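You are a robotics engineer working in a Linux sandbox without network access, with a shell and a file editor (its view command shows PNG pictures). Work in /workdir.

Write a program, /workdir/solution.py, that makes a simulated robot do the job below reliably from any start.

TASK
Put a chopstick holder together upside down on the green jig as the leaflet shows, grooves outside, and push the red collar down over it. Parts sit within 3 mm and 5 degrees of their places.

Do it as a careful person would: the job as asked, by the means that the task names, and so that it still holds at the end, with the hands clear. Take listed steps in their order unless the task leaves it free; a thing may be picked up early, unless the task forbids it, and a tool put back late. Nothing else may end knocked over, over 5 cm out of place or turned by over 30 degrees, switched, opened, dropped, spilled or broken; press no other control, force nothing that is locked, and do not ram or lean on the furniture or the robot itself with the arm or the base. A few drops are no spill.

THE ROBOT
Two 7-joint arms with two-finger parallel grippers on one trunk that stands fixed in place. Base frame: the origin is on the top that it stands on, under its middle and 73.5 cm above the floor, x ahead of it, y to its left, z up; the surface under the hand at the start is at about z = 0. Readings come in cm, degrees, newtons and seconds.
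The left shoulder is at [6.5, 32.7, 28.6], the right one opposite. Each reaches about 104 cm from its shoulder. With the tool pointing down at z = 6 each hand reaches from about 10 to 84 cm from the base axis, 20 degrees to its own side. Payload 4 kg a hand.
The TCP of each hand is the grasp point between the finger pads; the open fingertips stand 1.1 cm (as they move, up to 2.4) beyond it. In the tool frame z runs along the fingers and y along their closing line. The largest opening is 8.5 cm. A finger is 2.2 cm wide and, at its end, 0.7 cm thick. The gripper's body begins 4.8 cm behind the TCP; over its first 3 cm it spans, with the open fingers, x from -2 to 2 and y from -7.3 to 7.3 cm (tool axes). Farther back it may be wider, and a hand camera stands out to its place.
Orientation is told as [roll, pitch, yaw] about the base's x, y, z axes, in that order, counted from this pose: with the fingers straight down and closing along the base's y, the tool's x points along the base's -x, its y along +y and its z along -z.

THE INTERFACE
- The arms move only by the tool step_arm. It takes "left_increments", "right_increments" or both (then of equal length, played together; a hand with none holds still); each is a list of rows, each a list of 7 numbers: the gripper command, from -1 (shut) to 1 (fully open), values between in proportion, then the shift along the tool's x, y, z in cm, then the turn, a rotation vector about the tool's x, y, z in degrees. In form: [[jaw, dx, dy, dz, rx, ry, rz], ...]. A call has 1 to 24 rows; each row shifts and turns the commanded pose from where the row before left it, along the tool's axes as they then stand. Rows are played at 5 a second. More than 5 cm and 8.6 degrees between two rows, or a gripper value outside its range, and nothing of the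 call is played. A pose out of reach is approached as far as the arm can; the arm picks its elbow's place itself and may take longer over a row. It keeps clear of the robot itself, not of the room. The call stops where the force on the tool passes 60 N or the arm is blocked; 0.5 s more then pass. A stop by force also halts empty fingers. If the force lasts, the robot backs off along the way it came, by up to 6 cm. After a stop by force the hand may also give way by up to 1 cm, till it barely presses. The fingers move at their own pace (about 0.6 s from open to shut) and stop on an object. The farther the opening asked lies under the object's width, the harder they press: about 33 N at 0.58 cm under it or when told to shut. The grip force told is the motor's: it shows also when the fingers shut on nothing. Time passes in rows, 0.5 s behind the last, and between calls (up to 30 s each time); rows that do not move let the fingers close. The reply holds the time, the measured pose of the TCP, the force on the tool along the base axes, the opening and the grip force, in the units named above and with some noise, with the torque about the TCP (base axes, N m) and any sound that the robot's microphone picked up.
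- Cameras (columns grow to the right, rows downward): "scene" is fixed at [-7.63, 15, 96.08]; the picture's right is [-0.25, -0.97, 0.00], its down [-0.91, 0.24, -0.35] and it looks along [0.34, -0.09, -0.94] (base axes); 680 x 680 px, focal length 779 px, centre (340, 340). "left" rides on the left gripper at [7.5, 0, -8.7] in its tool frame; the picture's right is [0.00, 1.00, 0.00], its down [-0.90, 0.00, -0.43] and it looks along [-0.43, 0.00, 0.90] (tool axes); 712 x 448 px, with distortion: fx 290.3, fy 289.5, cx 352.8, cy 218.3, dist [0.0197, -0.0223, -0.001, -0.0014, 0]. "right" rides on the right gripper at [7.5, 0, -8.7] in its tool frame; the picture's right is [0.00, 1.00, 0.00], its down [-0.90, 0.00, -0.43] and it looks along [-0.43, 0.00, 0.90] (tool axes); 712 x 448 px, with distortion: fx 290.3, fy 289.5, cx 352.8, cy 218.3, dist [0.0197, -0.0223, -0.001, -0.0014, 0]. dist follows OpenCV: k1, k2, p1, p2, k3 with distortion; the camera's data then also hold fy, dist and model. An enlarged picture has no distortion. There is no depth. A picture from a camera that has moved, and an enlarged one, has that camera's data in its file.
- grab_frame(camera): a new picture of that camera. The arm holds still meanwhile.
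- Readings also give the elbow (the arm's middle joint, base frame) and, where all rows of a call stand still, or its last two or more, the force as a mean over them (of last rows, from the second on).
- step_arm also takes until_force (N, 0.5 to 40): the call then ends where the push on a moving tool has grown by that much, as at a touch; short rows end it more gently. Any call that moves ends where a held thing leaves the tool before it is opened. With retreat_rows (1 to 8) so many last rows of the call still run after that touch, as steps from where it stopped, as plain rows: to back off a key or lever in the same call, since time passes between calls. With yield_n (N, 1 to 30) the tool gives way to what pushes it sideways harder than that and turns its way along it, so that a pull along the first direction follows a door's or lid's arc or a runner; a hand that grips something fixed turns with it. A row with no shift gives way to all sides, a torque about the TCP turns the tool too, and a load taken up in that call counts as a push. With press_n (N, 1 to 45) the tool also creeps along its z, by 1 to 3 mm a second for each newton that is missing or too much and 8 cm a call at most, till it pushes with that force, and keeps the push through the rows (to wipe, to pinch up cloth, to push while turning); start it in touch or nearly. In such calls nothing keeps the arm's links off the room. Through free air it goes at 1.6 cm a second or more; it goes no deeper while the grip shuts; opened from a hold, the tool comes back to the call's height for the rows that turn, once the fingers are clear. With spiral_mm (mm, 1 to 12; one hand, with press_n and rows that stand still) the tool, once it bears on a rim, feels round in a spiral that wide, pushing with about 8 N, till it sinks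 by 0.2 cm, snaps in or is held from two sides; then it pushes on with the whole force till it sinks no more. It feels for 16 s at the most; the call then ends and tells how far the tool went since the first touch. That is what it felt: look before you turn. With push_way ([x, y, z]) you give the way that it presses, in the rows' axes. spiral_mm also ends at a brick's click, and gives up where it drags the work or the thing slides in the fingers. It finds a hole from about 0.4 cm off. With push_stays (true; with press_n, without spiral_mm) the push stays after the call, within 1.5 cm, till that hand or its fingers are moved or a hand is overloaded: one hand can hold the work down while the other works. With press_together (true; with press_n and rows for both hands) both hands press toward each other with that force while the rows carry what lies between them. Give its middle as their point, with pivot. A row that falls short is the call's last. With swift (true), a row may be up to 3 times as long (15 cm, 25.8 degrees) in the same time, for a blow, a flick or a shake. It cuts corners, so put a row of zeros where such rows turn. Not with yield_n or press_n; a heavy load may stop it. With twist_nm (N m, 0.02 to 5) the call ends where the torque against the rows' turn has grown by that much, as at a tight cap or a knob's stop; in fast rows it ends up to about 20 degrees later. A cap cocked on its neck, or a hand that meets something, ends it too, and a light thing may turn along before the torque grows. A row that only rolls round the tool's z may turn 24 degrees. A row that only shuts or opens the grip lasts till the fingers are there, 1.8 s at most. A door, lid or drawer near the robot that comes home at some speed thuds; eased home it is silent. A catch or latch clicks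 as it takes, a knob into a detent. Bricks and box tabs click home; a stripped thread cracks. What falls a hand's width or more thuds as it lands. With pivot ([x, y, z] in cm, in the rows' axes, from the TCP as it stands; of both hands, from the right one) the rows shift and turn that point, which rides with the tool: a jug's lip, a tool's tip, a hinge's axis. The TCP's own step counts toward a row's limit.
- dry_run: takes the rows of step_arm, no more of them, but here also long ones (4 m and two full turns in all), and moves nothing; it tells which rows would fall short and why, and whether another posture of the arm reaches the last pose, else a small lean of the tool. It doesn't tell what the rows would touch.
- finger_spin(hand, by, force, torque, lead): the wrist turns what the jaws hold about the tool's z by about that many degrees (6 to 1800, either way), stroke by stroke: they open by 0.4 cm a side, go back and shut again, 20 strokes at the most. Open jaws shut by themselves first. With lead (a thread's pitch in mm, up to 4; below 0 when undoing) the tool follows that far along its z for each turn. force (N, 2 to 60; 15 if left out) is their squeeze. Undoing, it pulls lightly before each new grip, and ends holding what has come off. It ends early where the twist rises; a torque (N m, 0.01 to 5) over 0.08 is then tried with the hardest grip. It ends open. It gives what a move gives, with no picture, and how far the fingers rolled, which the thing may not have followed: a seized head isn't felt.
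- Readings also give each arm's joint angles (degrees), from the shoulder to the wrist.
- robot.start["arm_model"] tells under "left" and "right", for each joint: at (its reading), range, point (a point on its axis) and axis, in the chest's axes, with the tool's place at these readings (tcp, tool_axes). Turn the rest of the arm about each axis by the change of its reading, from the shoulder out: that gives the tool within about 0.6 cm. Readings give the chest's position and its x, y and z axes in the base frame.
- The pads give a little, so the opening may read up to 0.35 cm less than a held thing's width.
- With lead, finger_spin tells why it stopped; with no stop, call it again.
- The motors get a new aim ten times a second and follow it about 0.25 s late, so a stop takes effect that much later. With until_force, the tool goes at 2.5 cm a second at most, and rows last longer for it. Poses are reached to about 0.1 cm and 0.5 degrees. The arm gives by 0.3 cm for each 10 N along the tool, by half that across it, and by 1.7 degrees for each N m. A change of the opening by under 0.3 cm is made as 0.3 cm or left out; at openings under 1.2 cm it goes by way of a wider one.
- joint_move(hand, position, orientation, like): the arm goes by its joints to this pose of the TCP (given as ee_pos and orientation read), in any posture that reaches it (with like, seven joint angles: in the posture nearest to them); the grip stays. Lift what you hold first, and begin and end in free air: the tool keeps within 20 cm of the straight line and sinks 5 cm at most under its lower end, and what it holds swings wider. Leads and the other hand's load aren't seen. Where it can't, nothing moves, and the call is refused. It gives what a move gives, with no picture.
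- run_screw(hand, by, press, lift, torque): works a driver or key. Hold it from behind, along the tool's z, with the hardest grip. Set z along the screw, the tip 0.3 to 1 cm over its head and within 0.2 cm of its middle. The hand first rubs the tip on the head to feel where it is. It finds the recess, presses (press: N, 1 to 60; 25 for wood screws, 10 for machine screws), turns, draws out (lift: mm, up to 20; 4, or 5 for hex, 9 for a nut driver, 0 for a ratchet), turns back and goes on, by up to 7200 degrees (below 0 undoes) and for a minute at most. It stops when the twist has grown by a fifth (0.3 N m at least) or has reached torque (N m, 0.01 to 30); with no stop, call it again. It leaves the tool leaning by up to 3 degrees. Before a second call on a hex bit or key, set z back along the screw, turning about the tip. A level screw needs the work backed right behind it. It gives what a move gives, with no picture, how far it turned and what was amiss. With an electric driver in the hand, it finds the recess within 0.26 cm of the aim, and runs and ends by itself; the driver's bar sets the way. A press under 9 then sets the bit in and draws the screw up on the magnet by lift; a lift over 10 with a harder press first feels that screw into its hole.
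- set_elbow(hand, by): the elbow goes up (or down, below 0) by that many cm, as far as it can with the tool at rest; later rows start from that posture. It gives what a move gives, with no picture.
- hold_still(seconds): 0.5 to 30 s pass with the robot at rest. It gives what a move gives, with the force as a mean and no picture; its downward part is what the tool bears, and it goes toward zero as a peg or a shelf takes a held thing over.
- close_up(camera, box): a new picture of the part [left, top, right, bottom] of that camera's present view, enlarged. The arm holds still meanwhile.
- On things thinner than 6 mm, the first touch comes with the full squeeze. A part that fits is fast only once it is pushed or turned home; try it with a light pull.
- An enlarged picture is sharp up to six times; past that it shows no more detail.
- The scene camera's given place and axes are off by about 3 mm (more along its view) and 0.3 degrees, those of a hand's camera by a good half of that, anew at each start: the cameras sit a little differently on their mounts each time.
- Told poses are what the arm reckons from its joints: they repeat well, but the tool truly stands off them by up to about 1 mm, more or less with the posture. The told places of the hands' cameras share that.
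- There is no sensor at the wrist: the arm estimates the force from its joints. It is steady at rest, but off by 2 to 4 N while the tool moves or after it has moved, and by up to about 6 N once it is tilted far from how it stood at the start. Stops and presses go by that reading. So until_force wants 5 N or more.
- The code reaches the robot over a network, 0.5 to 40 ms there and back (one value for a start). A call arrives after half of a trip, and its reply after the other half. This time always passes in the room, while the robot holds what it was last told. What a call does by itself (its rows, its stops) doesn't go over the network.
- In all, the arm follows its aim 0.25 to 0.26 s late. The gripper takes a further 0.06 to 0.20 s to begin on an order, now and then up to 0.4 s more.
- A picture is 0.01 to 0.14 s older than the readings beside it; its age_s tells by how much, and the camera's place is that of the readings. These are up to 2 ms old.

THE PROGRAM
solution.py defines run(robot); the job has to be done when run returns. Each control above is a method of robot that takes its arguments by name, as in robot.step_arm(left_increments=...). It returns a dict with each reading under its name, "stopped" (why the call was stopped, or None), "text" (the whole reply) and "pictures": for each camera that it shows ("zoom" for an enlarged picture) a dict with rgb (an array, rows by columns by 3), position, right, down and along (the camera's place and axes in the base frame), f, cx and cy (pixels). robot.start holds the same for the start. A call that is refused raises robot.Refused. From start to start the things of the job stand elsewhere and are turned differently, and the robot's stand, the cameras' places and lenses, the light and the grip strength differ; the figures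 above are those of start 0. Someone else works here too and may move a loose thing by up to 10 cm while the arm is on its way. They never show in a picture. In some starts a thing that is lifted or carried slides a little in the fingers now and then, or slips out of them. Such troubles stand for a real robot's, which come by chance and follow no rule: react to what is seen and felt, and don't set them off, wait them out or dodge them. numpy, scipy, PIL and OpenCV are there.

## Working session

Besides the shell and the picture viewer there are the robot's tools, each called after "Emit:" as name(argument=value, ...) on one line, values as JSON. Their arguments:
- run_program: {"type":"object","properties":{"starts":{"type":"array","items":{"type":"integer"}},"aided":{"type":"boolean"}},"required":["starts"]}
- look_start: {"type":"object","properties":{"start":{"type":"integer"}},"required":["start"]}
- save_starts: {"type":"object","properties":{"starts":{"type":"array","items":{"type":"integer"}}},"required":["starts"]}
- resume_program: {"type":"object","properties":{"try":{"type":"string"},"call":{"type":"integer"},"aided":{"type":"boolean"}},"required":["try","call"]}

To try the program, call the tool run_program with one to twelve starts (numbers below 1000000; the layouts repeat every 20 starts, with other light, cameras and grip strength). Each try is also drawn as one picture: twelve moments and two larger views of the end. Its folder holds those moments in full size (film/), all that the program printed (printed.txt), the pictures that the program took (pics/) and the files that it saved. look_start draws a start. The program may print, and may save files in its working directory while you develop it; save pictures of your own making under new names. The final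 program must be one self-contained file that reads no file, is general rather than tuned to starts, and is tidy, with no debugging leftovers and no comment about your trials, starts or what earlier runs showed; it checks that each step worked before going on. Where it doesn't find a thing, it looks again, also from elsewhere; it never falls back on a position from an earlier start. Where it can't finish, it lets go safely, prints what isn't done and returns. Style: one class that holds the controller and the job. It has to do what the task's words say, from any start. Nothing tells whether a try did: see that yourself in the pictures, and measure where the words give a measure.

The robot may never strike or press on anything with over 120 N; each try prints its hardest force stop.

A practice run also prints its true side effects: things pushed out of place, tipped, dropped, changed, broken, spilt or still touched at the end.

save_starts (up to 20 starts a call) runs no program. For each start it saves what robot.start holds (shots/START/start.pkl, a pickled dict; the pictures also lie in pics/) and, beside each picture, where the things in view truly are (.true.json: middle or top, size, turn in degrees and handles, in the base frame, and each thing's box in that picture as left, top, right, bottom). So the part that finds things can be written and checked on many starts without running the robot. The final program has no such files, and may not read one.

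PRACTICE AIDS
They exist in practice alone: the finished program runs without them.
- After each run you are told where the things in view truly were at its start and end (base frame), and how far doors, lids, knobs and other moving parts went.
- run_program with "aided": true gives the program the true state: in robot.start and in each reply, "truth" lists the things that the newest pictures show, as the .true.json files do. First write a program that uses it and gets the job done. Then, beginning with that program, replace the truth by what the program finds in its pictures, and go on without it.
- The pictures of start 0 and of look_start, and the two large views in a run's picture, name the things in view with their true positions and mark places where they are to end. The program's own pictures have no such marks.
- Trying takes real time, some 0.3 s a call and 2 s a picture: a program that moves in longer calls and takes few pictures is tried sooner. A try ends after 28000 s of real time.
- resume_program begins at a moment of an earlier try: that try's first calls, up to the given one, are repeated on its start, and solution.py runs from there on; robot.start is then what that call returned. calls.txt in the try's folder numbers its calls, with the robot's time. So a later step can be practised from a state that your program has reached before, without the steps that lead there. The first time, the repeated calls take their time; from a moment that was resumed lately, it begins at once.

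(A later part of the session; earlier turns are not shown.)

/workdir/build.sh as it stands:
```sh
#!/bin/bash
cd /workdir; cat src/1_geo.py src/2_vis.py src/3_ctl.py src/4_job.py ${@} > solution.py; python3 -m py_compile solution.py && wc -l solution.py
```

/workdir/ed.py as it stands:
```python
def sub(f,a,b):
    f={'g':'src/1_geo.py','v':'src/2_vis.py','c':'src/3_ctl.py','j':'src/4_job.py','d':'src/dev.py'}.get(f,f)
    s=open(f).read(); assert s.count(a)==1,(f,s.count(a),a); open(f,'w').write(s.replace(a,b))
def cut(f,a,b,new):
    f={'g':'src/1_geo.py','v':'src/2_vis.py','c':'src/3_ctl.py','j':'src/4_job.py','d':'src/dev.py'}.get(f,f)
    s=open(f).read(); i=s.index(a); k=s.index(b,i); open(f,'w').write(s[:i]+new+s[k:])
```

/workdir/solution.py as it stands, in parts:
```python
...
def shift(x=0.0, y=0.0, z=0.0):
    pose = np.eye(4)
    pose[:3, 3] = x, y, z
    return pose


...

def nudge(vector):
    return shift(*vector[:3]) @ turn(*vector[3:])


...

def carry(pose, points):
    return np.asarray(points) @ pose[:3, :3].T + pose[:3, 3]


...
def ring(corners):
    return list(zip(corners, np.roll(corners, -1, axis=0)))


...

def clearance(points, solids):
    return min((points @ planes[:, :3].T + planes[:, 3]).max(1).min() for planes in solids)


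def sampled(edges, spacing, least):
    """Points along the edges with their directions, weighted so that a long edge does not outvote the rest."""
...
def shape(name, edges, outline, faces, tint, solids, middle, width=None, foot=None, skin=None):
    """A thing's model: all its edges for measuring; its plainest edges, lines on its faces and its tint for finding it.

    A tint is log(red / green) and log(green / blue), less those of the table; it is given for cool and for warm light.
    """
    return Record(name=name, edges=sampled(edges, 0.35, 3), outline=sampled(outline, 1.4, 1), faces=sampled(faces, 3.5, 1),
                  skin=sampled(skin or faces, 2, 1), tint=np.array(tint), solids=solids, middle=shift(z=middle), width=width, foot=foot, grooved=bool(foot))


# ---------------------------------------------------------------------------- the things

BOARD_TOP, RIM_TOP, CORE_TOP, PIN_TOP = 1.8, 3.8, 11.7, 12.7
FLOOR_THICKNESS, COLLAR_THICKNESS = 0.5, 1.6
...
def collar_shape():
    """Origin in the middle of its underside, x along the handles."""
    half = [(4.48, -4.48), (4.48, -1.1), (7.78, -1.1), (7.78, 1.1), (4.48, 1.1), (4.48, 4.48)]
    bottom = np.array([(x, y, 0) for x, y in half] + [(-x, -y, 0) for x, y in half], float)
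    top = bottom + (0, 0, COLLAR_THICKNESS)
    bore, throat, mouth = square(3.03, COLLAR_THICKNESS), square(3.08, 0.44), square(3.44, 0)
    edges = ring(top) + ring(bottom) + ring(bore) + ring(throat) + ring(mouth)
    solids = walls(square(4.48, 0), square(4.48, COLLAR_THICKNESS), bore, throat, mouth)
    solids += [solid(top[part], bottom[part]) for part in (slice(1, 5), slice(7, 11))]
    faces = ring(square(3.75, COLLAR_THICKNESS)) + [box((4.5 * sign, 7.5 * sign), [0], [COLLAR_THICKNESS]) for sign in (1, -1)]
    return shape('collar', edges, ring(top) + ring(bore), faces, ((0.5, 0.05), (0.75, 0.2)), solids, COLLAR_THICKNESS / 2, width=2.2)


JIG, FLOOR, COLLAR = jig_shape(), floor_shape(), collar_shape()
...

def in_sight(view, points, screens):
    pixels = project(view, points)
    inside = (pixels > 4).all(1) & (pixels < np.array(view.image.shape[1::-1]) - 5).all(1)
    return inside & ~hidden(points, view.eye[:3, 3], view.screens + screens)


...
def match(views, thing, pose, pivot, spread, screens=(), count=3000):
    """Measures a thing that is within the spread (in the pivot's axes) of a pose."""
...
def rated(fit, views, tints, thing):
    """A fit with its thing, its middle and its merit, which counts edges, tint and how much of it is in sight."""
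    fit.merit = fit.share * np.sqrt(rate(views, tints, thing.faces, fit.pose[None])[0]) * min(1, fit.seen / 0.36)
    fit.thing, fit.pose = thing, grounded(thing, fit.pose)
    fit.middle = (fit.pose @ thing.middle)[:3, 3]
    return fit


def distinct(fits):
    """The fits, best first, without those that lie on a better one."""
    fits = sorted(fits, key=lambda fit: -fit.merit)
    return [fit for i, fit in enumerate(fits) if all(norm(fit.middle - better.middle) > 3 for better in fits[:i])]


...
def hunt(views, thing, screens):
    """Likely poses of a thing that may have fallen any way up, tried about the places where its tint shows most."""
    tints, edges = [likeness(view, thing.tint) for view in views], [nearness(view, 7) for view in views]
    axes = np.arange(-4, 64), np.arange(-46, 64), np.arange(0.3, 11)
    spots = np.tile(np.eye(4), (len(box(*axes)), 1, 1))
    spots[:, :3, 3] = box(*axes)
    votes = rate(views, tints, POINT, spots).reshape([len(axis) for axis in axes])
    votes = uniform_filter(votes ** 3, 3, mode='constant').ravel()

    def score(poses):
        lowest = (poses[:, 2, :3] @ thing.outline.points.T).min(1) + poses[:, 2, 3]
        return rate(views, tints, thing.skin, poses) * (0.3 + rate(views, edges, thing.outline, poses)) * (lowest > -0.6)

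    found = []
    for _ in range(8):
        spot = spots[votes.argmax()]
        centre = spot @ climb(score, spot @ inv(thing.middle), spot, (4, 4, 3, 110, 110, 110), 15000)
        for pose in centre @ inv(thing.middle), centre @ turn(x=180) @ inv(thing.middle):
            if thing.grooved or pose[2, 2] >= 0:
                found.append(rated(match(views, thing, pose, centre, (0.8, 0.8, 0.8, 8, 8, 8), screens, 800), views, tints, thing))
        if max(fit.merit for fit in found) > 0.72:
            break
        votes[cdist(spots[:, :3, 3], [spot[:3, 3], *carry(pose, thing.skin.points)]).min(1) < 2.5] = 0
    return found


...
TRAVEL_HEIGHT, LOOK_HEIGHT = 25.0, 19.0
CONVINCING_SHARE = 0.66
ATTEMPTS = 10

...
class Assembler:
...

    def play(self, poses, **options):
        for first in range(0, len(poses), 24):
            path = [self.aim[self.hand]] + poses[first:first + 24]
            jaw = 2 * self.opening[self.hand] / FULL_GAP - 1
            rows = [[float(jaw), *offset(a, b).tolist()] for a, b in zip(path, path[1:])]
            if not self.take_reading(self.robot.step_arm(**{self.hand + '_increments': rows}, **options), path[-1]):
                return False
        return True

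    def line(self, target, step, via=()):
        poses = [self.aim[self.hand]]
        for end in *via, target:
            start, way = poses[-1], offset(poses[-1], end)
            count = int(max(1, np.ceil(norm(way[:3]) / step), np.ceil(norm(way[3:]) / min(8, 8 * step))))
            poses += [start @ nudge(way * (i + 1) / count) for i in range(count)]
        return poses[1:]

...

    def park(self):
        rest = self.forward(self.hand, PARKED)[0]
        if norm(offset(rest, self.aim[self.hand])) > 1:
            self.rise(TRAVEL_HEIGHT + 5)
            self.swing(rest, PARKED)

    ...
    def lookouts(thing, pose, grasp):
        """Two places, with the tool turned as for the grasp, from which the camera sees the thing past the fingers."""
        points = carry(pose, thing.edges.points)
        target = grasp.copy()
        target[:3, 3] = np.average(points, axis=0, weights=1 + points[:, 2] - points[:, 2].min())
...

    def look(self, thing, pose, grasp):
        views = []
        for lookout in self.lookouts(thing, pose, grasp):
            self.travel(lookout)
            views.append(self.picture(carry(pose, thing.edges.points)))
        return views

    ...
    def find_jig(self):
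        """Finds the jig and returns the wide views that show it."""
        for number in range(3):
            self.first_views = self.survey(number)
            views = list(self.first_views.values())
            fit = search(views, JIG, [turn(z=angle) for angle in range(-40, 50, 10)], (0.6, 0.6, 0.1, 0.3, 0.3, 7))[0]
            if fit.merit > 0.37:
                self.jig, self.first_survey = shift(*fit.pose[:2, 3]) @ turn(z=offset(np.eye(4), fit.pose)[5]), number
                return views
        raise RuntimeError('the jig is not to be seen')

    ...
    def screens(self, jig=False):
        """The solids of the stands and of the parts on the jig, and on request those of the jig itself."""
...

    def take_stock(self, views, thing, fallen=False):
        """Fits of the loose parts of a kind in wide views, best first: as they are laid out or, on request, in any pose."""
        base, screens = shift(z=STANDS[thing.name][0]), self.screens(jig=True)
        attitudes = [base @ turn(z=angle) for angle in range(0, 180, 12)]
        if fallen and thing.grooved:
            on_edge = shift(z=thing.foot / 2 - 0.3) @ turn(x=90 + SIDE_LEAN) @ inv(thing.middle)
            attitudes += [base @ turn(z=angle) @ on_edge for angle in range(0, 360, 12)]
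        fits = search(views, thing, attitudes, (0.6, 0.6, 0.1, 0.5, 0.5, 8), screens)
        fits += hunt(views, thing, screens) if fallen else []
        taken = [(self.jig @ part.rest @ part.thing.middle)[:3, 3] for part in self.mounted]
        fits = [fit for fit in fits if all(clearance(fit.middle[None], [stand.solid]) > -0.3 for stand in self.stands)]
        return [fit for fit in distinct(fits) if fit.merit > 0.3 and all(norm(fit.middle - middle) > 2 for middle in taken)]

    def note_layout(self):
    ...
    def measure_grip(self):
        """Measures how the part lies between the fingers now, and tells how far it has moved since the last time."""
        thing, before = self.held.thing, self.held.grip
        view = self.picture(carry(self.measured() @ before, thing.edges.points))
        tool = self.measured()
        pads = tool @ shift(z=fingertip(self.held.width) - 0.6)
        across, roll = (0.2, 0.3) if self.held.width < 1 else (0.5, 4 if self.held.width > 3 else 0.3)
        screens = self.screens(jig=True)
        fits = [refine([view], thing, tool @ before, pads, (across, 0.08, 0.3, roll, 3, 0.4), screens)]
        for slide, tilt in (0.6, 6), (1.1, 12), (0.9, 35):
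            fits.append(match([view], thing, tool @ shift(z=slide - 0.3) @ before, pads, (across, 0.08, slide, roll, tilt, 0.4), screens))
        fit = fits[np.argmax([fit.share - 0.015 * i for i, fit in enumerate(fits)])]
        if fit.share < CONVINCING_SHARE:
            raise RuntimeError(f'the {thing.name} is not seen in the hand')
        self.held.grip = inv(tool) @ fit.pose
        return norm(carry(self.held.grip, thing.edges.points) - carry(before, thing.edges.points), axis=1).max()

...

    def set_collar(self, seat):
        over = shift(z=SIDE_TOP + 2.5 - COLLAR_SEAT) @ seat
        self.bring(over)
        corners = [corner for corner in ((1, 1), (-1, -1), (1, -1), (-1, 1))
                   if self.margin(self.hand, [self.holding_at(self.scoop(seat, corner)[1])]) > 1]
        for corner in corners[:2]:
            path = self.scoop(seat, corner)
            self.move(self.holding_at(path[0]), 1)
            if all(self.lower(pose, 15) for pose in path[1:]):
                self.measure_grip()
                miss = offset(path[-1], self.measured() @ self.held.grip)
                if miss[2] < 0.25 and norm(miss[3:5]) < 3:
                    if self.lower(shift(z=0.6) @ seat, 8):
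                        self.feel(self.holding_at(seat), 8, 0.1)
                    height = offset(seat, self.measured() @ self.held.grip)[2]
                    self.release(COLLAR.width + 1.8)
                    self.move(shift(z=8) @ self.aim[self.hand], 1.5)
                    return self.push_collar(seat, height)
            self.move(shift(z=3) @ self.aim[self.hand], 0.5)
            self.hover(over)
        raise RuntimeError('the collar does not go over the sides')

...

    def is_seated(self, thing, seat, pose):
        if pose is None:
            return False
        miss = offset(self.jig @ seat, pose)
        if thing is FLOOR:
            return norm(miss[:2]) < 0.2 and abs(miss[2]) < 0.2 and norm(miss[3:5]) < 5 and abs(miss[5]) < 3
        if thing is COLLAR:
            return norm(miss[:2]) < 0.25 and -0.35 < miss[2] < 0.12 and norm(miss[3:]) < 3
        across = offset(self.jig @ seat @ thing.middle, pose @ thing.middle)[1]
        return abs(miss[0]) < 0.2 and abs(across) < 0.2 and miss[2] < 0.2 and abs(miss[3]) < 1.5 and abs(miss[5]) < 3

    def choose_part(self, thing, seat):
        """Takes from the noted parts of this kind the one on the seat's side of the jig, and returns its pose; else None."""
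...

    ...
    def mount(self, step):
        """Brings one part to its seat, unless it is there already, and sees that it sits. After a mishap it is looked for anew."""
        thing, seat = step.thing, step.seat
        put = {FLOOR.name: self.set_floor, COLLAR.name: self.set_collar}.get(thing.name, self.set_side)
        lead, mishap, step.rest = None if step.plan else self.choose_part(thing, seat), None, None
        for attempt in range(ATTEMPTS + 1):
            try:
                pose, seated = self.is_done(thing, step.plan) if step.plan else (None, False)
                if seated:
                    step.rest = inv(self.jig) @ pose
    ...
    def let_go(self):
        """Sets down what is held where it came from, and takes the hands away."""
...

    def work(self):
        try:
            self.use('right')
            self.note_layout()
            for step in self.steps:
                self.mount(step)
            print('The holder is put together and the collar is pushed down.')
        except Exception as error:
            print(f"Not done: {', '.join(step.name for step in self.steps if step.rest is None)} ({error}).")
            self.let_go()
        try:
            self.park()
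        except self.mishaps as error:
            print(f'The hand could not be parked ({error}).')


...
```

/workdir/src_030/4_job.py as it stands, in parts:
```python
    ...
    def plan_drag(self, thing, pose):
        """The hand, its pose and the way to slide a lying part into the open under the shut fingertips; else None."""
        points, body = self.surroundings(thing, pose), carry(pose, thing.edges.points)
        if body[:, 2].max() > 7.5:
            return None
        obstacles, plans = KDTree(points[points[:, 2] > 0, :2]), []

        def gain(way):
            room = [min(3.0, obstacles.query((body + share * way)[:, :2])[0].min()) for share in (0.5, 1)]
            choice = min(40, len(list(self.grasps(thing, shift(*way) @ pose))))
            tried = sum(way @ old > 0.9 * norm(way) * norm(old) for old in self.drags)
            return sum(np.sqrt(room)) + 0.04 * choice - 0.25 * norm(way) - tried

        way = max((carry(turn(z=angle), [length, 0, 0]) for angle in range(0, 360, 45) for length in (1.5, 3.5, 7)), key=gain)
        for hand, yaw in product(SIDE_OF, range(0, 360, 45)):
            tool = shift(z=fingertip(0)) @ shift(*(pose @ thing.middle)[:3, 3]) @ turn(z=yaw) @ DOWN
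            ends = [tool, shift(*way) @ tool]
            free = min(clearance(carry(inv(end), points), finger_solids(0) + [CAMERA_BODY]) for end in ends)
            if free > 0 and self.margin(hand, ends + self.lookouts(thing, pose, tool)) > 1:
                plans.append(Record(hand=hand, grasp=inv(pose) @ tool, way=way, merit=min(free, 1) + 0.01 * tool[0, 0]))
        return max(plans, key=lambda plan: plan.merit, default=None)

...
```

```bash
cd /workdir && cat > t44.py <<'E'
from ed import *
sub('g', 'BOARD_TOP, RIM_TOP, CORE_TOP, PIN_TOP = 1.8, 3.8, 11.7, 12.7', 'BOARD_TOP, RIM_TOP, CORE_TOP = 1.8, 3.8, 11.7')
sub('g', '''    return Record(name=name, edges=sampled(edges, 0.35, 3), outline=sampled(outline, 1.4, 1), faces=sampled(faces, 3.5, 1),
                  skin=sampled(skin or faces, 2, 1), tint=np.array(tint), solids=solids, middle=shift(z=middle), width=width, foot=foot, grooved=bool(foot))
''', '''    return Record(name=name, edges=sampled(edges, 0.35, 3), outline=sampled(outline, 1.4, 1), faces=sampled(faces, 3.5, 1),
                  skin=sampled(skin or faces, 2, 1), tint=np.array(tint), solids=solids, middle=shift(z=middle),
                  width=width, foot=foot, grooved=bool(foot))
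''')
sub('g', '''    return shape('collar', edges, ring(top) + ring(bore), faces, ((0.5, 0.05), (0.75, 0.2)), solids, COLLAR_THICKNESS / 2, width=2.2)
''', '''    return shape('collar', edges, ring(top) + ring(bore), faces, ((0.5, 0.05), (0.75, 0.2)), solids,
                 COLLAR_THICKNESS / 2, width=2.2)
''')
sub('g', '''def nudge(vector):
''', '''def nudge(vector):
    """The pose with this shift and rotation vector."""
''')
sub('g', '''def carry(pose, points):
''', '''def carry(pose, points):
    """Points of a pose's own frame, as seen from the frame that the pose is given in."""
''')
sub('g', '''def clearance(points, solids):
''', '''def clearance(points, solids):
    """About how far the points keep from the solids; negative if one lies inside."""
''')
sub('v', '''                found.append(rated(match(views, thing, pose, centre, (0.8, 0.8, 0.8, 8, 8, 8), screens, 800), views, tints, thing))
''', '''                fit = match(views, thing, pose, centre, (0.8, 0.8, 0.8, 8, 8, 8), screens, 800)
                found.append(rated(fit, views, tints, thing))
''')
sub('v', '''def in_sight(view, points, screens):
''', '''def in_sight(view, points, screens):
    """Which points lie in the picture and are hidden neither by the hand nor by the screens."""
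''')
sub('c', '''CONVINCING_SHARE = 0.66
''', '''JIG_MERIT, PART_MERIT, CONVINCING_SHARE = 0.37, 0.3, 0.66
''')
sub('j', 'if fit.merit > 0.37:', 'if fit.merit > JIG_MERIT:')
sub('j', '''        fits = [fit for fit in fits if all(clearance(fit.middle[None], [stand.solid]) > -0.3 for stand in self.stands)]
        return [fit for fit in distinct(fits) if fit.merit > 0.3 and all(norm(fit.middle - middle) > 2 for middle in taken)]
''', '''        fits = distinct(fit for fit in fits if all(clearance(fit.middle[None], [stand.solid]) > -0.3 for stand in self.stands))
        return [fit for fit in fits if fit.merit > PART_MERIT and all(norm(fit.middle - middle) > 2 for middle in taken)]
''')
sub('j', '''            fits.append(match([view], thing, tool @ shift(z=slide - 0.3) @ before, pads, (across, 0.08, slide, roll, tilt, 0.4), screens))
''', '''            spread = across, 0.08, slide, roll, tilt, 0.4
            fits.append(match([view], thing, tool @ shift(z=slide - 0.3) @ before, pads, spread, screens))
''')
sub('j', '"""Brings one part to its seat, unless it is there already, and sees that it sits. After a mishap it is looked for anew."""', '"""Brings a part to its seat, unless it is there, and sees that it sits. After a mishap it is looked for anew."""')
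sub('c', '''    def play(self, poses, **options):
''', '''    def play(self, poses, **options):
        """Runs the working hand through the poses, one to a row, and tells whether nothing stopped it."""
''')
sub('c', '''    def line(self, target, step, via=()):
''', '''    def line(self, target, step, via=()):
        """The poses, at most a step apart, that lead from the present aim to the target."""
''')
sub('c', '''    def park(self):
''', '''    def park(self):
        """Folds the working arm away, high above its shoulder."""
''')
sub('c', '''    def look(self, thing, pose, grasp):
''', '''    def look(self, thing, pose, grasp):
        """Enlarged views of a thing from its two lookouts."""
''')
sub('j', '''    def set_collar(self, seat):
''', '''    def set_collar(self, seat):
        """Gathers the sides with the collar, lowers it as far as it slides, and then pushes it home."""
''')
sub('j', '''    def is_seated(self, thing, seat, pose):
''', '''    def is_seated(self, thing, seat, pose):
        """Whether a part measured at this pose sits in its place. A side is free to lean out till the collar draws it in."""
''')
sub('j', '''    def work(self):
''', '''    def work(self):
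        """Does the steps in the leaflet's order; where one cannot be done, lets go and tells what is left."""
''')
E
python3 t44.py && ./build.sh && awk '{ if (length($0) > 130) print FILENAME": "FNR": "length($0) }' solution.py; sed -n '/    def plan(/,/    def pick(/p;/    def mount(/,$p' solution.py
```

```text
1306 solution.py
    def plan(self, thing, pose, seat, hands=('left', 'right')):
        """The hand, grasp and destination with the most room for the joints and around the hand."""
        plans, best = [], None
        for grasp, hand in product(list(self.grasps(thing, pose)), hands):
            plan = Record(**vars(grasp), hand=hand, key=(thing.name, hand, grasp.number))
            reach = norm((pose @ plan.grasp)[:2, 3] - SHOULDER[:2] * (1, SIDE_OF[hand]))
            plan.worth += (hand == self.hand) - 0.1 * max(0, reach - 55) - 8 * self.failed_grasps.count(plan.key)
            plans += [plan] * (plan.direct or len(hands) > 1)
        for plan in sorted(plans, key=lambda plan: -plan.worth):
            if best and plan.worth + 10 <= best.merit:
                break
            pick = pose @ plan.grasp
            room = self.margin(plan.hand, [pick] + self.lookouts(thing, pose, pick))
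            for rest, there in self.destinations(thing, seat, plan) if room > 1 else ():
                if there > 1 and (not best or plan.worth + min(room, there) > best.merit):
                    best = Record(**vars(plan), merit=plan.worth + min(room, there), seat=rest, way=None)
        best = best or len(hands) > 1 and self.plan_drag(thing, pose)
        if not best:
            raise RuntimeError(f'no hand can get at the {thing.name}')
        return best

    def plan_drag(self, thing, pose):
        """The hand, its pose and the way to slide a lying part into the open under the shut fingertips; else None."""
        points, body = self.surroundings(thing, pose), carry(pose, thing.edges.points)
        obstacles, column, plans = points[points[:, 2] > 0], solid(body, body + (0, 0, 20)), []
        ways = [carry(turn(z=angle), [length, 0, 0]) for angle in range(0, 360, 45) for length in (1.5, 3.5, 7)]

        def gain(way):
            blocked = min(clearance(obstacles - share * way, [column]) for share in np.linspace(0.2, 1, 5)) < -0.4
            room = min(3.0, cdist((body + way)[:, :2], obstacles[:, :2]).min())
            choice = min(40, len(list(self.grasps(thing, shift(*way) @ pose))))
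            tried = sum(way @ old > 0.9 * norm(way) * norm(old) for old in self.drags)
            return np.sqrt(room) + 0.35 * np.sqrt(choice) - 0.2 * norm(way) - 2 * (blocked + tried)

        for way in sorted(ways, key=gain, reverse=True)[:8] if body[:, 2].max() < 7.5 else ():
            for hand, yaw, lean in product(SIDE_OF, range(0, 360, 45), (0, -20, 20)):
                tool = shift(*(pose @ thing.middle)[:3, 3]) @ turn(z=yaw) @ turn(y=lean) @ shift(z=fingertip(0)) @ DOWN
                ends = [shift(z=0.5) @ tool, shift(*way + (0, 0, 0.5)) @ tool]
                free = min(clearance(carry(inv(end), obstacles), finger_solids(0) + [CAMERA_BODY]) for end in ends)
                if free > 0 and self.margin(hand, ends + self.lookouts(thing, pose, tool)) > 1:
                    merit = min(free, 1) - 0.02 * abs(lean) + 0.01 * tool[0, 0]
                    plans.append(Record(hand=hand, grasp=inv(pose) @ tool, way=way, merit=merit))
            if plans:
                break
        return max(plans, key=lambda plan: plan.merit, default=None)

    def drag(self, pose, plan):
        """Slides a lying part along the plan's way, and returns where it should be then."""
        self.drags.append(plan.way)
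        self.travel(raised(pose @ plan.grasp, LOOK_HEIGHT))
        self.jaws(0)
        self.feel(pose @ plan.grasp)
        if norm(offset(pose @ plan.grasp, self.measured())[:3]) < 3.5:
            self.play(self.line(shift(*plan.way) @ self.aim[self.hand], 0.4), press_n=7)
        self.aim[self.hand] = self.measured()
        self.park()
        return shift(*plan.way) @ pose

    def pick(self, thing, pose, plan):
    def mount(self, step):
        """Brings a part to its seat, unless it is there, and sees that it sits. After a mishap it is looked for anew."""
        thing, seat = step.thing, step.seat
        put = {FLOOR.name: self.set_floor, COLLAR.name: self.set_collar}.get(thing.name, self.set_side)
        lead, mishap, step.rest = None if step.plan else self.choose_part(thing, seat), None, None
        for attempt in range(ATTEMPTS + 1):
            try:
                pose, seated = self.is_done(thing, step.plan) if step.plan else (None, False)
                if seated:
                    step.rest = inv(self.jig) @ pose
                    return
                if attempt == ATTEMPTS:
                    break
                if mishap:
                    print(f'Trying {step.name} again: {mishap}.')
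                if pose is None:
                    pose = lead = self.fetch(thing, seat, None if attempt % 4 == 3 else lead)
                plan = self.plan(thing, pose, seat)
                self.prepare(plan.hand)
                if plan.way is not None:
                    lead, mishap = self.drag(pose, plan), 'it had to be slid into the open first'
                    continue
                step.plan = self.take(thing, pose, plan) if plan.direct else self.pass_over(thing, pose, seat, plan)
                put(self.jig @ step.plan.seat)
                mishap = 'it does not sit in its place'
            except self.mishaps as error:
                mishap, sides_disturbed = error, thing is COLLAR and self.held
                self.let_go()
                for side in self.steps[1:-1] if sides_disturbed else ():
                    self.mount(side)
        raise RuntimeError(mishap)

    def withdraw(self):
        """Opens the working hand a little, and draws it back and up."""
        self.release(max(self.opening[self.hand], self.gap() + 0.8))
        self.play(self.line(self.aim[self.hand] @ shift(z=-4), 1.5))
        self.play(self.line(raised(self.aim[self.hand], TRAVEL_HEIGHT), 1.5))

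    def let_go(self):
        """Sets down what is held where it came from, and takes the hands away."""
        if self.loads[OTHER[self.hand]]:
            self.withdraw()
            with suppress(*self.mishaps):
                self.park()
            self.hand = OTHER[self.hand]
        for _ in range(3):
            with suppress(*self.mishaps):
                if self.held:
                    self.bring(shift(z=3.5) @ self.held.source)
                    if self.lower(self.held.source):
                        self.release(self.held.width + 0.8)
        with suppress(*self.mishaps):
            if self.held:
                self.lower(self.held.source)
        self.withdraw()

    def work(self):
        """Does the steps in the leaflet's order; where one cannot be done, lets go and tells what is left."""
        try:
            self.use('right')
            self.note_layout()
            for step in self.steps:
                self.mount(step)
            print('The holder is put together and the collar is pushed down.')
        except Exception as error:
            print(f"Not done: {', '.join(step.name for step in self.steps if step.rest is None)} ({error}).")
            self.let_go()
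        try:
            self.park()
        except self.mishaps as error:
            print(f'The hand could not be parked ({error}).')


def run(robot):
    Assembler(robot).work()
```

```bash
cd /workdir && python3 - <<'E'
from ed import *
sub('j', '''        lead, mishap, step.rest = None if step.plan else self.choose_part(thing, seat), None, None
''', '''        lead = None if step.plan else self.choose_part(thing, seat)
        step.rest = mishap = None
''')
sub('j', '''        for way in sorted(ways, key=gain, reverse=True)[:8] if body[:, 2].max() < 7.5 else ():
''', '''        if body[:, 2].max() > 7.5:
            return None
        for way in sorted(ways, key=gain, reverse=True)[:8]:
''')
sub('j', '''                mishap, sides_disturbed = error, thing is COLLAR and self.held
                self.let_go()
                for side in self.steps[1:-1] if sides_disturbed else ():
                    self.mount(side)
''', '''                mishap, sides_in_doubt = error, thing is COLLAR and self.held
                self.let_go()
                if sides_in_doubt:
                    for side in self.steps[1:-1]:
                        self.mount(side)
''')
E
./build.sh && rm -rf src_033 && cp -r src src_033 && cp solution.py keep_033.py
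```

```text
1310 solution.py
```

Emit:
run_program(starts=[120,121,122,123,124,125,126,127])

```text
start 120: the program ran to its end; ended at 525 s after 293 calls; force stops 0; side effects: none; picture: runs/033_start120/film.png
truly, at the start (base frame, cm): wide side middle [34.0, 18.0, 7.1], turned -90.0 degrees; narrow side middle [34.0, 28.5, 7.1], turned -90.0 degrees; wide side middle [34.0, -16.0, 7.1], turned -90.0 degrees; narrow side middle [34.0, -26.5, 7.1], turned -90.0 degrees; square floor middle [22.0, 20.0, 1.9], turned -70.0 degrees; red collar middle [6.5, -13.1, 0.8], turned 19.0 degrees; leaflet middle [50.4, -6.7, 13.3], turned -93.0 degrees; g clamp middle [59.0, 48.0, 1.3], turned -70.0 degrees
truly, at the end (base frame, cm): wide side middle [32.9, 1.0, 7.7], turned 90.0 degrees; narrow side middle [30.0, 3.9, 7.7], turned 180.0 degrees; wide side middle [27.1, 1.0, 7.7], turned -90.0 degrees; narrow side middle [30.0, -1.9, 7.7], turned 0.0 degrees; square floor middle [30.0, 1.0, 12.0], turned 180.0 degrees; red collar middle [30.0, 1.0, 10.4], turned 90.0 degrees
Trying the far wide side again: it does not sit in its place.
The holder is put together and the collar is pushed down.

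start 121: the program ran to its end; ended at 550 s after 299 calls; force stops 0; side effects: none; picture: runs/033_start121/film.png
truly, at the start (base frame, cm): wide side middle [39.0, 13.0, 7.1], turned -90.0 degrees; narrow side middle [39.0, 23.5, 7.1], turned -90.0 degrees; wide side middle [39.0, -21.0, 7.1], turned -90.0 degrees; narrow side middle [39.0, -31.5, 7.1], turned -90.0 degrees; square floor middle [27.0, 15.0, 1.9], turned -70.0 degrees; red collar middle [16.6, -14.1, 0.8], turned -38.0 degrees; leaflet middle [59.0, -11.7, 13.3], turned -86.0 degrees
truly, at the end (base frame, cm): wide side middle [37.9, -4.0, 7.7], turned 90.0 degrees; narrow side middle [35.0, -1.1, 7.7], turned 180.0 degrees; wide side middle [32.1, -4.0, 7.7], turned -90.0 degrees; narrow side middle [35.0, -6.9, 7.7], turned 0.0 degrees; square floor middle [35.0, -4.0, 12.0], turned 180.0 degrees; red collar middle [35.0, -4.0, 10.4], turned -90.0 degrees
Trying the far wide side again: it does not sit in its place.
The holder is put together and the collar is pushed down.

start 122: the program ran to its end; ended at 536 s after 311 calls; force stops 0; side effects: none; picture: runs/033_start122/film.png
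truly, at the start (base frame, cm): wide side middle [34.0, 38.0, 7.1], turned -90.0 degrees; narrow side middle [34.0, 48.5, 7.1], turned -90.0 degrees; wide side middle [34.0, 4.0, 7.1], turned -90.0 degrees; narrow side middle [34.0, -6.5, 7.1], turned -90.0 degrees; square floor middle [22.0, 40.0, 1.9], turned -70.0 degrees; red collar middle [12.5, -0.8, 0.8], turned 103.0 degrees; leaflet middle [56.8, 27.9, 13.3], turned -95.0 degrees; g clamp middle [59.0, 68.0, 1.3], turned -70.0 degrees
truly, at the end (base frame, cm): wide side middle [32.9, 21.0, 7.7], turned 90.0 degrees; narrow side middle [30.0, 23.9, 7.7], turned 180.0 degrees; wide side middle [27.1, 21.0, 7.7], turned -90.0 degrees; narrow side middle [30.0, 18.1, 7.7], turned 0.0 degrees; square floor middle [30.0, 21.0, 12.0], turned -90.0 degrees; red collar middle [30.0, 21.0, 10.4], turned 90.0 degrees
Trying the right narrow side again: it does not sit in its place.
The holder is put together and the collar is pushed down.

start 123: the program ran to its end; ended at 532 s after 282 calls; force stops 0; side effects: none; picture: runs/033_start123/film.png
truly, at the start (base frame, cm): wide side middle [34.0, 18.0, 7.1], turned -90.0 degrees; narrow side middle [34.0, 28.5, 7.1], turned -90.0 degrees; wide side middle [34.0, -16.0, 7.1], turned -90.0 degrees; narrow side middle [34.0, -26.5, 7.1], turned -90.0 degrees; square floor middle [22.0, 20.0, 1.9], turned -70.0 degrees; red collar middle [18.8, -16.9, 0.8], turned -16.0 degrees; leaflet middle [52.9, -10.2, 13.3], turned -89.0 degrees
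truly, at the end (base frame, cm): wide side middle [32.9, 1.0, 7.7], turned 90.0 degrees; narrow side middle [30.0, 3.9, 7.7], turned 180.0 degrees; wide side middle [27.1, 1.0, 7.7], turned -90.0 degrees; narrow side middle [30.0, -1.9, 7.7], turned 0.0 degrees; square floor middle [30.0, 1.0, 12.0], turned 180.0 degrees; red collar middle [30.0, 1.0, 10.4], turned -90.0 degrees
The holder is put together and the collar is pushed down.

start 124: the program ran to its end; ended at 489 s after 274 calls; force stops 0; side effects: none; picture: runs/033_start124/film.png
truly, at the start (base frame, cm): wide side middle [39.0, 28.0, 7.1], turned -90.0 degrees; narrow side middle [39.0, 38.5, 7.1], turned -90.0 degrees; wide side middle [39.0, -6.0, 7.1], turned -90.0 degrees; narrow side middle [39.0, -16.5, 7.1], turned -90.0 degrees; square floor middle [27.0, 30.0, 1.9], turned -70.0 degrees; red collar middle [25.0, -20.8, 0.8], turned -81.0 degrees; g clamp middle [64.0, 58.0, 1.3], turned -70.0 degrees; leaflet middle [61.3, 12.8, 13.3], turned -87.0 degrees
truly, at the end (base frame, cm): wide side middle [37.9, 11.0, 7.7], turned 90.0 degrees; narrow side middle [35.0, 13.9, 7.7], turned 180.0 degrees; wide side middle [32.1, 11.0, 7.7], turned -90.0 degrees; narrow side middle [35.0, 8.1, 7.7], turned 0.0 degrees; square floor middle [35.0, 11.0, 12.0], turned 180.0 degrees; red collar middle [35.0, 11.0, 10.4], turned -90.0 degrees
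The holder is put together and the collar is pushed down.

start 125: the program ran to its end; ended at 489 s after 275 calls; force stops 0; side effects: none; picture: runs/033_start125/film.png
truly, at the start (base frame, cm): wide side middle [34.0, 18.0, 7.1], turned -90.0 degrees; narrow side middle [34.0, 28.5, 7.1], turned -90.0 degrees; wide side middle [34.0, -16.0, 7.1], turned -90.0 degrees; narrow side middle [34.0, -26.5, 7.1], turned -90.0 degrees; square floor middle [22.0, 20.0, 1.9], turned -70.0 degrees; red collar middle [6.3, -17.4, 0.8], turned 107.0 degrees; leaflet middle [55.1, 4.7, 13.3], turned -105.0 degrees; glue bottle middle [60.0, -43.0, 8.8], turned -105.0 degrees
truly, at the end (base frame, cm): wide side middle [32.9, 1.0, 7.7], turned 90.0 degrees; narrow side middle [30.0, 3.9, 7.7], turned 180.0 degrees; wide side middle [27.1, 1.0, 7.7], turned -90.0 degrees; narrow side middle [30.0, -1.9, 7.7], turned 0.0 degrees; square floor middle [30.0, 1.0, 12.0], turned -90.0 degrees; red collar middle [30.0, 1.0, 10.4], turned 90.0 degrees
The holder is put together and the collar is pushed down.

start 126: the program ran to its end; ended at 520 s after 278 calls; force stops 0; side effects: none; picture: runs/033_start126/film.png
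truly, at the start (base frame, cm): wide side middle [39.0, 23.0, 7.1], turned -90.0 degrees; narrow side middle [39.0, 33.5, 7.1], turned -90.0 degrees; wide side middle [39.0, -11.0, 7.1], turned -90.0 degrees; narrow side middle [39.0, -21.5, 7.1], turned -90.0 degrees; square floor middle [27.0, 25.0, 1.9], turned -70.0 degrees; red collar middle [24.9, -25.3, 0.8], turned 176.0 degrees; leaflet middle [57.5, 3.4, 13.3], turned -84.0 degrees; glue bottle middle [65.0, -38.0, 8.8], turned -105.0 degrees
truly, at the end (base frame, cm): wide side middle [37.9, 6.0, 7.7], turned 90.0 degrees; narrow side middle [35.0, 8.9, 7.7], turned 180.0 degrees; wide side middle [32.1, 6.0, 7.7], turned -90.0 degrees; narrow side middle [35.0, 3.1, 7.7], turned 0.0 degrees; square floor middle [35.0, 6.0, 12.0], turned 180.0 degrees; red collar middle [35.0, 6.0, 10.4], turned -90.0 degrees
The holder is put together and the collar is pushed down.

start 127: the program ran to its end; ended at 730 s after 385 calls; force stops 0; side effects: none; picture: runs/033_start127/film.png
truly, at the start (base frame, cm): wide side middle [39.0, 18.0, 7.1], turned -90.0 degrees; narrow side middle [39.0, 28.5, 7.1], turned -90.0 degrees; wide side middle [39.0, -16.0, 7.1], turned -90.0 degrees; narrow side middle [39.0, -26.5, 7.1], turned -90.0 degrees; square floor middle [27.0, 20.0, 1.9], turned -70.0 degrees; red collar middle [19.2, -16.7, 0.8], turned 73.0 degrees; leaflet middle [60.5, 3.7, 13.3], turned -79.0 degrees; g clamp middle [64.0, 48.0, 1.3], turned -70.0 degrees
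truly, at the end (base frame, cm): wide side middle [37.9, 1.0, 7.7], turned 90.0 degrees; narrow side middle [35.0, 3.9, 7.7], turned -180.0 degrees; wide side middle [32.1, 1.0, 7.7], turned -90.0 degrees; narrow side middle [35.0, -1.9, 7.7], turned 0.0 degrees; square floor middle [35.0, 1.0, 12.0], turned 180.0 degrees; red collar middle [35.0, 1.0, 10.4], turned 90.0 degrees
Trying the near wide side again: the wide side slipped out of the fingers.
Trying the collar again: the collar slipped out of the fingers.
Trying the collar again: the fingers did not close on the collar.
The holder is put together and the collar is pushed down.
```

Emit:
run_program(starts=[128,129,130,131,132,133])

```text
start 128: the program ran to its end; ended at 897 s after 468 calls; force stops 0; side effects: none; picture: runs/034_start128/film.png
truly, at the start (base frame, cm): wide side middle [39.0, 23.0, 7.1], turned -90.0 degrees; narrow side middle [39.0, 33.5, 7.1], turned -90.0 degrees; wide side middle [39.0, -11.0, 7.1], turned -90.0 degrees; narrow side middle [39.0, -21.5, 7.1], turned -90.0 degrees; square floor middle [27.0, 25.0, 1.9], turned -70.0 degrees; red collar middle [24.0, -27.1, 0.8], turned 46.0 degrees; leaflet middle [55.3, 11.8, 13.3], turned -93.0 degrees
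truly, at the end (base frame, cm): wide side middle [37.9, 6.0, 7.7], turned 90.0 degrees; narrow side middle [35.0, 8.9, 7.7], turned 180.0 degrees; wide side middle [32.1, 6.0, 7.7], turned -90.0 degrees; narrow side middle [35.0, 3.1, 7.7], turned 0.0 degrees; square floor middle [35.0, 6.0, 12.0], turned 180.0 degrees; red collar middle [35.0, 6.0, 10.4], turned 90.0 degrees
Trying the far wide side again: the wide side slipped out of the fingers.
Trying the far wide side again: the fingers did not close on the wide side.
Trying the far wide side again: the wide side slipped out of the fingers.
The holder is put together and the collar is pushed down.

start 129: the program ran to its end; ended at 540 s after 299 calls; force stops 0; side effects: none; picture: runs/034_start129/film.png
truly, at the start (base frame, cm): wide side middle [39.0, 23.0, 7.1], turned -90.0 degrees; narrow side middle [39.0, 33.5, 7.1], turned -90.0 degrees; wide side middle [39.0, -11.0, 7.1], turned -90.0 degrees; narrow side middle [39.0, -21.5, 7.1], turned -90.0 degrees; square floor middle [27.0, 25.0, 1.9], turned -70.0 degrees; red collar middle [15.8, -2.0, 0.8], turned -63.0 degrees; leaflet middle [59.5, 16.8, 13.3], turned -94.0 degrees
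truly, at the end (base frame, cm): wide side middle [37.9, 6.0, 7.7], turned 90.0 degrees; narrow side middle [35.0, 8.9, 7.7], turned 180.0 degrees; wide side middle [32.1, 6.0, 7.7], turned -90.0 degrees; narrow side middle [35.0, 3.1, 7.7], turned 0.0 degrees; square floor middle [35.0, 6.0, 12.0], turned -90.0 degrees; red collar middle [35.0, 6.0, 10.4], turned -90.0 degrees
Trying the far wide side again: it does not sit in its place.
The holder is put together and the collar is pushed down.

start 130: the program ran to its end; ended at 531 s after 285 calls; force stops 0; side effects: none; picture: runs/034_start130/film.png
truly, at the start (base frame, cm): wide side middle [39.0, 33.0, 7.1], turned -90.0 degrees; narrow side middle [39.0, 43.5, 7.1], turned -90.0 degrees; wide side middle [39.0, -1.0, 7.1], turned -90.0 degrees; narrow side middle [39.0, -11.5, 7.1], turned -90.0 degrees; square floor middle [27.0, 35.0, 1.9], turned -70.0 degrees; red collar middle [21.4, -7.8, 0.8], turned 118.0 degrees; leaflet middle [56.8, 25.8, 13.3], turned -94.0 degrees; g clamp middle [64.0, 63.0, 1.3], turned -70.0 degrees
truly, at the end (base frame, cm): wide side middle [37.9, 16.0, 7.7], turned 90.0 degrees; narrow side middle [35.0, 18.9, 7.7], turned 180.0 degrees; wide side middle [32.1, 16.0, 7.7], turned -90.0 degrees; narrow side middle [35.0, 13.1, 7.7], turned 0.0 degrees; square floor middle [35.0, 16.0, 12.0], turned 180.0 degrees; red collar middle [35.0, 16.0, 10.4], turned 90.0 degrees
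The holder is put together and the collar is pushed down.

start 131: the program ran to its end; ended at 542 s after 294 calls; force stops 0; side effects: none; picture: runs/034_start131/film.png
truly, at the start (base frame, cm): wide side middle [39.0, 13.0, 7.1], turned -90.0 degrees; narrow side middle [39.0, 23.5, 7.1], turned -90.0 degrees; wide side middle [39.0, -21.0, 7.1], turned -90.0 degrees; narrow side middle [39.0, -31.5, 7.1], turned -90.0 degrees; square floor middle [27.0, 15.0, 1.9], turned -70.0 degrees; red collar middle [12.1, -18.0, 0.8], turned -126.0 degrees; leaflet middle [59.1, -5.8, 13.3], turned -87.0 degrees
truly, at the end (base frame, cm): wide side middle [37.9, -4.0, 7.7], turned 90.0 degrees; narrow side middle [35.0, -1.1, 7.7], turned 180.0 degrees; wide side middle [32.1, -4.0, 7.7], turned -90.0 degrees; narrow side middle [35.0, -6.9, 7.7], turned 0.0 degrees; square floor middle [35.0, -4.0, 12.0], turned 180.0 degrees; red collar middle [35.0, -4.0, 10.4], turned -90.0 degrees
Trying the near wide side again: it does not sit in its place.
The holder is put together and the collar is pushed down.

start 132: the program ran to its end; ended at 546 s after 279 calls; force stops 0; side effects: none; picture: runs/034_start132/film.png
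truly, at the start (base frame, cm): wide side middle [39.0, 23.0, 7.1], turned -90.0 degrees; narrow side middle [39.0, 33.5, 7.1], turned -90.0 degrees; wide side middle [39.0, -11.0, 7.1], turned -90.0 degrees; narrow side middle [39.0, -21.5, 7.1], turned -90.0 degrees; square floor middle [27.0, 25.0, 1.9], turned -70.0 degrees; red collar middle [21.8, -27.4, 0.8], turned -24.0 degrees; leaflet middle [55.4, 1.2, 13.3], turned -86.0 degrees; g clamp middle [64.0, 53.0, 1.3], turned -70.0 degrees
truly, at the end (base frame, cm): wide side middle [37.9, 6.0, 7.7], turned 90.0 degrees; narrow side middle [35.0, 8.9, 7.7], turned 180.0 degrees; wide side middle [32.0, 6.0, 7.7], turned -90.0 degrees; narrow side middle [35.0, 3.1, 7.7], turned 0.0 degrees; square floor middle [35.0, 6.0, 12.0], turned 180.0 degrees; red collar middle [35.0, 6.0, 10.4], turned -90.0 degrees
The holder is put together and the collar is pushed down.

start 133: the program ran to its end; ended at 602 s after 331 calls; force stops 0; side effects: none; picture: runs/034_start133/film.png
truly, at the start (base frame, cm): wide side middle [34.0, 23.0, 7.1], turned -90.0 degrees; narrow side middle [34.0, 33.5, 7.1], turned -90.0 degrees; wide side middle [34.0, -11.0, 7.1], turned -90.0 degrees; narrow side middle [34.0, -21.5, 7.1], turned -90.0 degrees; square floor middle [22.0, 25.0, 1.9], turned -70.0 degrees; red collar middle [21.6, -11.4, 0.8], turned -163.0 degrees; leaflet middle [55.0, -0.6, 13.3], turned -94.0 degrees; g clamp middle [59.0, 53.0, 1.3], turned -70.0 degrees
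truly, at the end (base frame, cm): wide side middle [32.9, 6.0, 7.7], turned 90.0 degrees; narrow side middle [30.0, 8.9, 7.7], turned -180.0 degrees; wide side middle [27.1, 6.0, 7.7], turned -90.0 degrees; narrow side middle [30.0, 3.1, 7.7], turned 0.0 degrees; square floor middle [30.0, 6.0, 12.0], turned -90.0 degrees; red collar middle [30.0, 6.0, 10.4], turned -90.0 degrees
Trying the right narrow side again: the narrow side slipped out of the fingers.
Trying the far wide side again: the wide side slipped out of the fingers.
The holder is put together and the collar is pushed down.
```

Emit:
run_program(starts=[134,135,136,137,138,139])

```text
start 134: the program ran to its end; ended at 524 s after 288 calls; force stops 0; side effects: none; picture: runs/035_start134/film.png
truly, at the start (base frame, cm): wide side middle [29.0, 23.0, 7.1], turned -90.0 degrees; narrow side middle [29.0, 33.5, 7.1], turned -90.0 degrees; wide side middle [29.0, -11.0, 7.1], turned -90.0 degrees; narrow side middle [29.0, -21.5, 7.1], turned -90.0 degrees; square floor middle [17.0, 25.0, 1.9], turned -70.0 degrees; red collar middle [17.9, -13.6, 0.8], turned 75.0 degrees; g clamp middle [54.0, 53.0, 1.3], turned -70.0 degrees; leaflet middle [53.5, 17.1, 13.3], turned -95.0 degrees
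truly, at the end (base frame, cm): wide side middle [27.9, 6.0, 7.7], turned 90.0 degrees; narrow side middle [25.0, 8.9, 7.7], turned 180.0 degrees; wide side middle [22.1, 6.0, 7.7], turned -90.0 degrees; narrow side middle [25.0, 3.1, 7.7], turned 0.0 degrees; square floor middle [25.0, 6.0, 12.0], turned 180.0 degrees; red collar middle [25.0, 6.0, 10.4], turned 90.0 degrees
Trying the near wide side again: it does not sit in its place.
The holder is put together and the collar is pushed down.

start 135: the program ran to its end; ended at 521 s after 279 calls; force stops 0; side effects: none; picture: runs/035_start135/film.png
truly, at the start (base frame, cm): wide side middle [39.0, 23.0, 7.1], turned -90.0 degrees; narrow side middle [39.0, 33.5, 7.1], turned -90.0 degrees; wide side middle [39.0, -11.0, 7.1], turned -90.0 degrees; narrow side middle [39.0, -21.5, 7.1], turned -90.0 degrees; square floor middle [27.0, 25.0, 1.9], turned -70.0 degrees; red collar middle [27.8, -13.4, 0.8], turned 111.0 degrees; leaflet middle [56.4, 10.0, 13.3], turned -98.0 degrees
truly, at the end (base frame, cm): wide side middle [37.9, 6.0, 7.7], turned 90.0 degrees; narrow side middle [35.0, 8.9, 7.7], turned 180.0 degrees; wide side middle [32.1, 6.0, 7.7], turned -90.0 degrees; narrow side middle [35.0, 3.1, 7.7], turned 0.0 degrees; square floor middle [35.0, 6.0, 12.0], turned 180.0 degrees; red collar middle [35.0, 6.0, 10.4], turned 90.0 degrees
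The holder is put together and the collar is pushed down.

start 136: the program ran to its end; ended at 549 s after 287 calls; force stops 0; side effects: none; picture: runs/035_start136/film.png
truly, at the start (base frame, cm): wide side middle [39.0, 23.0, 7.1], turned -90.0 degrees; narrow side middle [39.0, 33.5, 7.1], turned -90.0 degrees; wide side middle [39.0, -11.0, 7.1], turned -90.0 degrees; narrow side middle [39.0, -21.5, 7.1], turned -90.0 degrees; square floor middle [27.0, 25.0, 1.9], turned -70.0 degrees; red collar middle [22.3, -17.8, 0.8], turned -30.0 degrees; leaflet middle [58.9, 3.1, 13.3], turned -81.0 degrees; g clamp middle [64.0, 53.0, 1.3], turned -70.0 degrees
truly, at the end (base frame, cm): wide side middle [37.9, 6.0, 7.7], turned 90.0 degrees; narrow side middle [35.0, 8.9, 7.7], turned -180.0 degrees; wide side middle [32.1, 6.0, 7.7], turned -90.0 degrees; narrow side middle [35.0, 3.1, 7.7], turned 0.0 degrees; square floor middle [35.0, 6.0, 12.0], turned -180.0 degrees; red collar middle [35.0, 6.0, 10.4], turned -90.0 degrees
The holder is put together and the collar is pushed down.

start 137: the program ran to its end; ended at 530 s after 279 calls; force stops 0; side effects: none; picture: runs/035_start137/film.png
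truly, at the start (base frame, cm): wide side middle [39.0, 13.0, 7.1], turned -90.0 degrees; narrow side middle [39.0, 23.5, 7.1], turned -90.0 degrees; wide side middle [39.0, -21.0, 7.1], turned -90.0 degrees; narrow side middle [39.0, -31.5, 7.1], turned -90.0 degrees; square floor middle [27.0, 15.0, 1.9], turned -70.0 degrees; red collar middle [15.1, -13.4, 0.8], turned -116.0 degrees; leaflet middle [56.2, -0.5, 13.3], turned -83.0 degrees
truly, at the end (base frame, cm): wide side middle [37.9, -4.0, 7.7], turned 90.0 degrees; narrow side middle [35.0, -1.1, 7.7], turned 180.0 degrees; wide side middle [32.1, -4.0, 7.7], turned -90.0 degrees; narrow side middle [35.0, -6.9, 7.7], turned 0.0 degrees; square floor middle [35.0, -4.0, 12.0], turned 180.0 degrees; red collar middle [35.0, -4.0, 10.4], turned -90.0 degrees
The holder is put together and the collar is pushed down.

start 138: the program ran to its end; ended at 534 s after 284 calls; force stops 0; side effects: none; picture: runs/035_start138/film.png
truly, at the start (base frame, cm): wide side middle [39.0, 33.0, 7.1], turned -90.0 degrees; narrow side middle [39.0, 43.5, 7.1], turned -90.0 degrees; wide side middle [39.0, -1.0, 7.1], turned -90.0 degrees; narrow side middle [39.0, -11.5, 7.1], turned -90.0 degrees; square floor middle [27.0, 35.0, 1.9], turned -70.0 degrees; red collar middle [14.0, -5.5, 0.8], turned 113.0 degrees; leaflet middle [60.7, 21.9, 13.3], turned -100.0 degrees
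truly, at the end (base frame, cm): wide side middle [37.9, 16.0, 7.7], turned 90.0 degrees; narrow side middle [35.0, 18.9, 7.7], turned 180.0 degrees; wide side middle [32.1, 16.0, 7.7], turned -90.0 degrees; narrow side middle [35.0, 13.0, 7.7], turned 0.0 degrees; square floor middle [35.0, 16.0, 12.0], turned -90.0 degrees; red collar middle [35.0, 16.0, 10.4], turned -90.0 degrees
The holder is put together and the collar is pushed down.

start 139: the program ran to its end; ended at 673 s after 367 calls; force stops 0; side effects: none; picture: runs/035_start139/film.png
truly, at the start (base frame, cm): wide side middle [34.0, 23.0, 7.1], turned -90.0 degrees; narrow side middle [34.0, 33.5, 7.1], turned -90.0 degrees; wide side middle [34.0, -11.0, 7.1], turned -90.0 degrees; narrow side middle [34.0, -21.5, 7.1], turned -90.0 degrees; square floor middle [22.0, 25.0, 1.9], turned -70.0 degrees; red collar middle [20.2, -21.8, 0.8], turned 121.0 degrees; leaflet middle [52.3, 7.9, 13.3], turned -100.0 degrees
truly, at the end (base frame, cm): wide side middle [32.9, 6.0, 7.7], turned 90.0 degrees; narrow side middle [30.0, 8.9, 7.7], turned 180.0 degrees; wide side middle [27.1, 6.0, 7.7], turned -90.0 degrees; narrow side middle [30.0, 3.1, 7.7], turned 0.0 degrees; square floor middle [30.0, 6.0, 12.0], turned 180.0 degrees; red collar middle [30.0, 6.0, 10.3], turned -90.0 degrees
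Trying the left narrow side again: it does not sit in its place.
Trying the far wide side again: it does not sit in its place.
Trying the collar again: the fingers met something on their way to the collar.
The holder is put together and the collar is pushed down.
```

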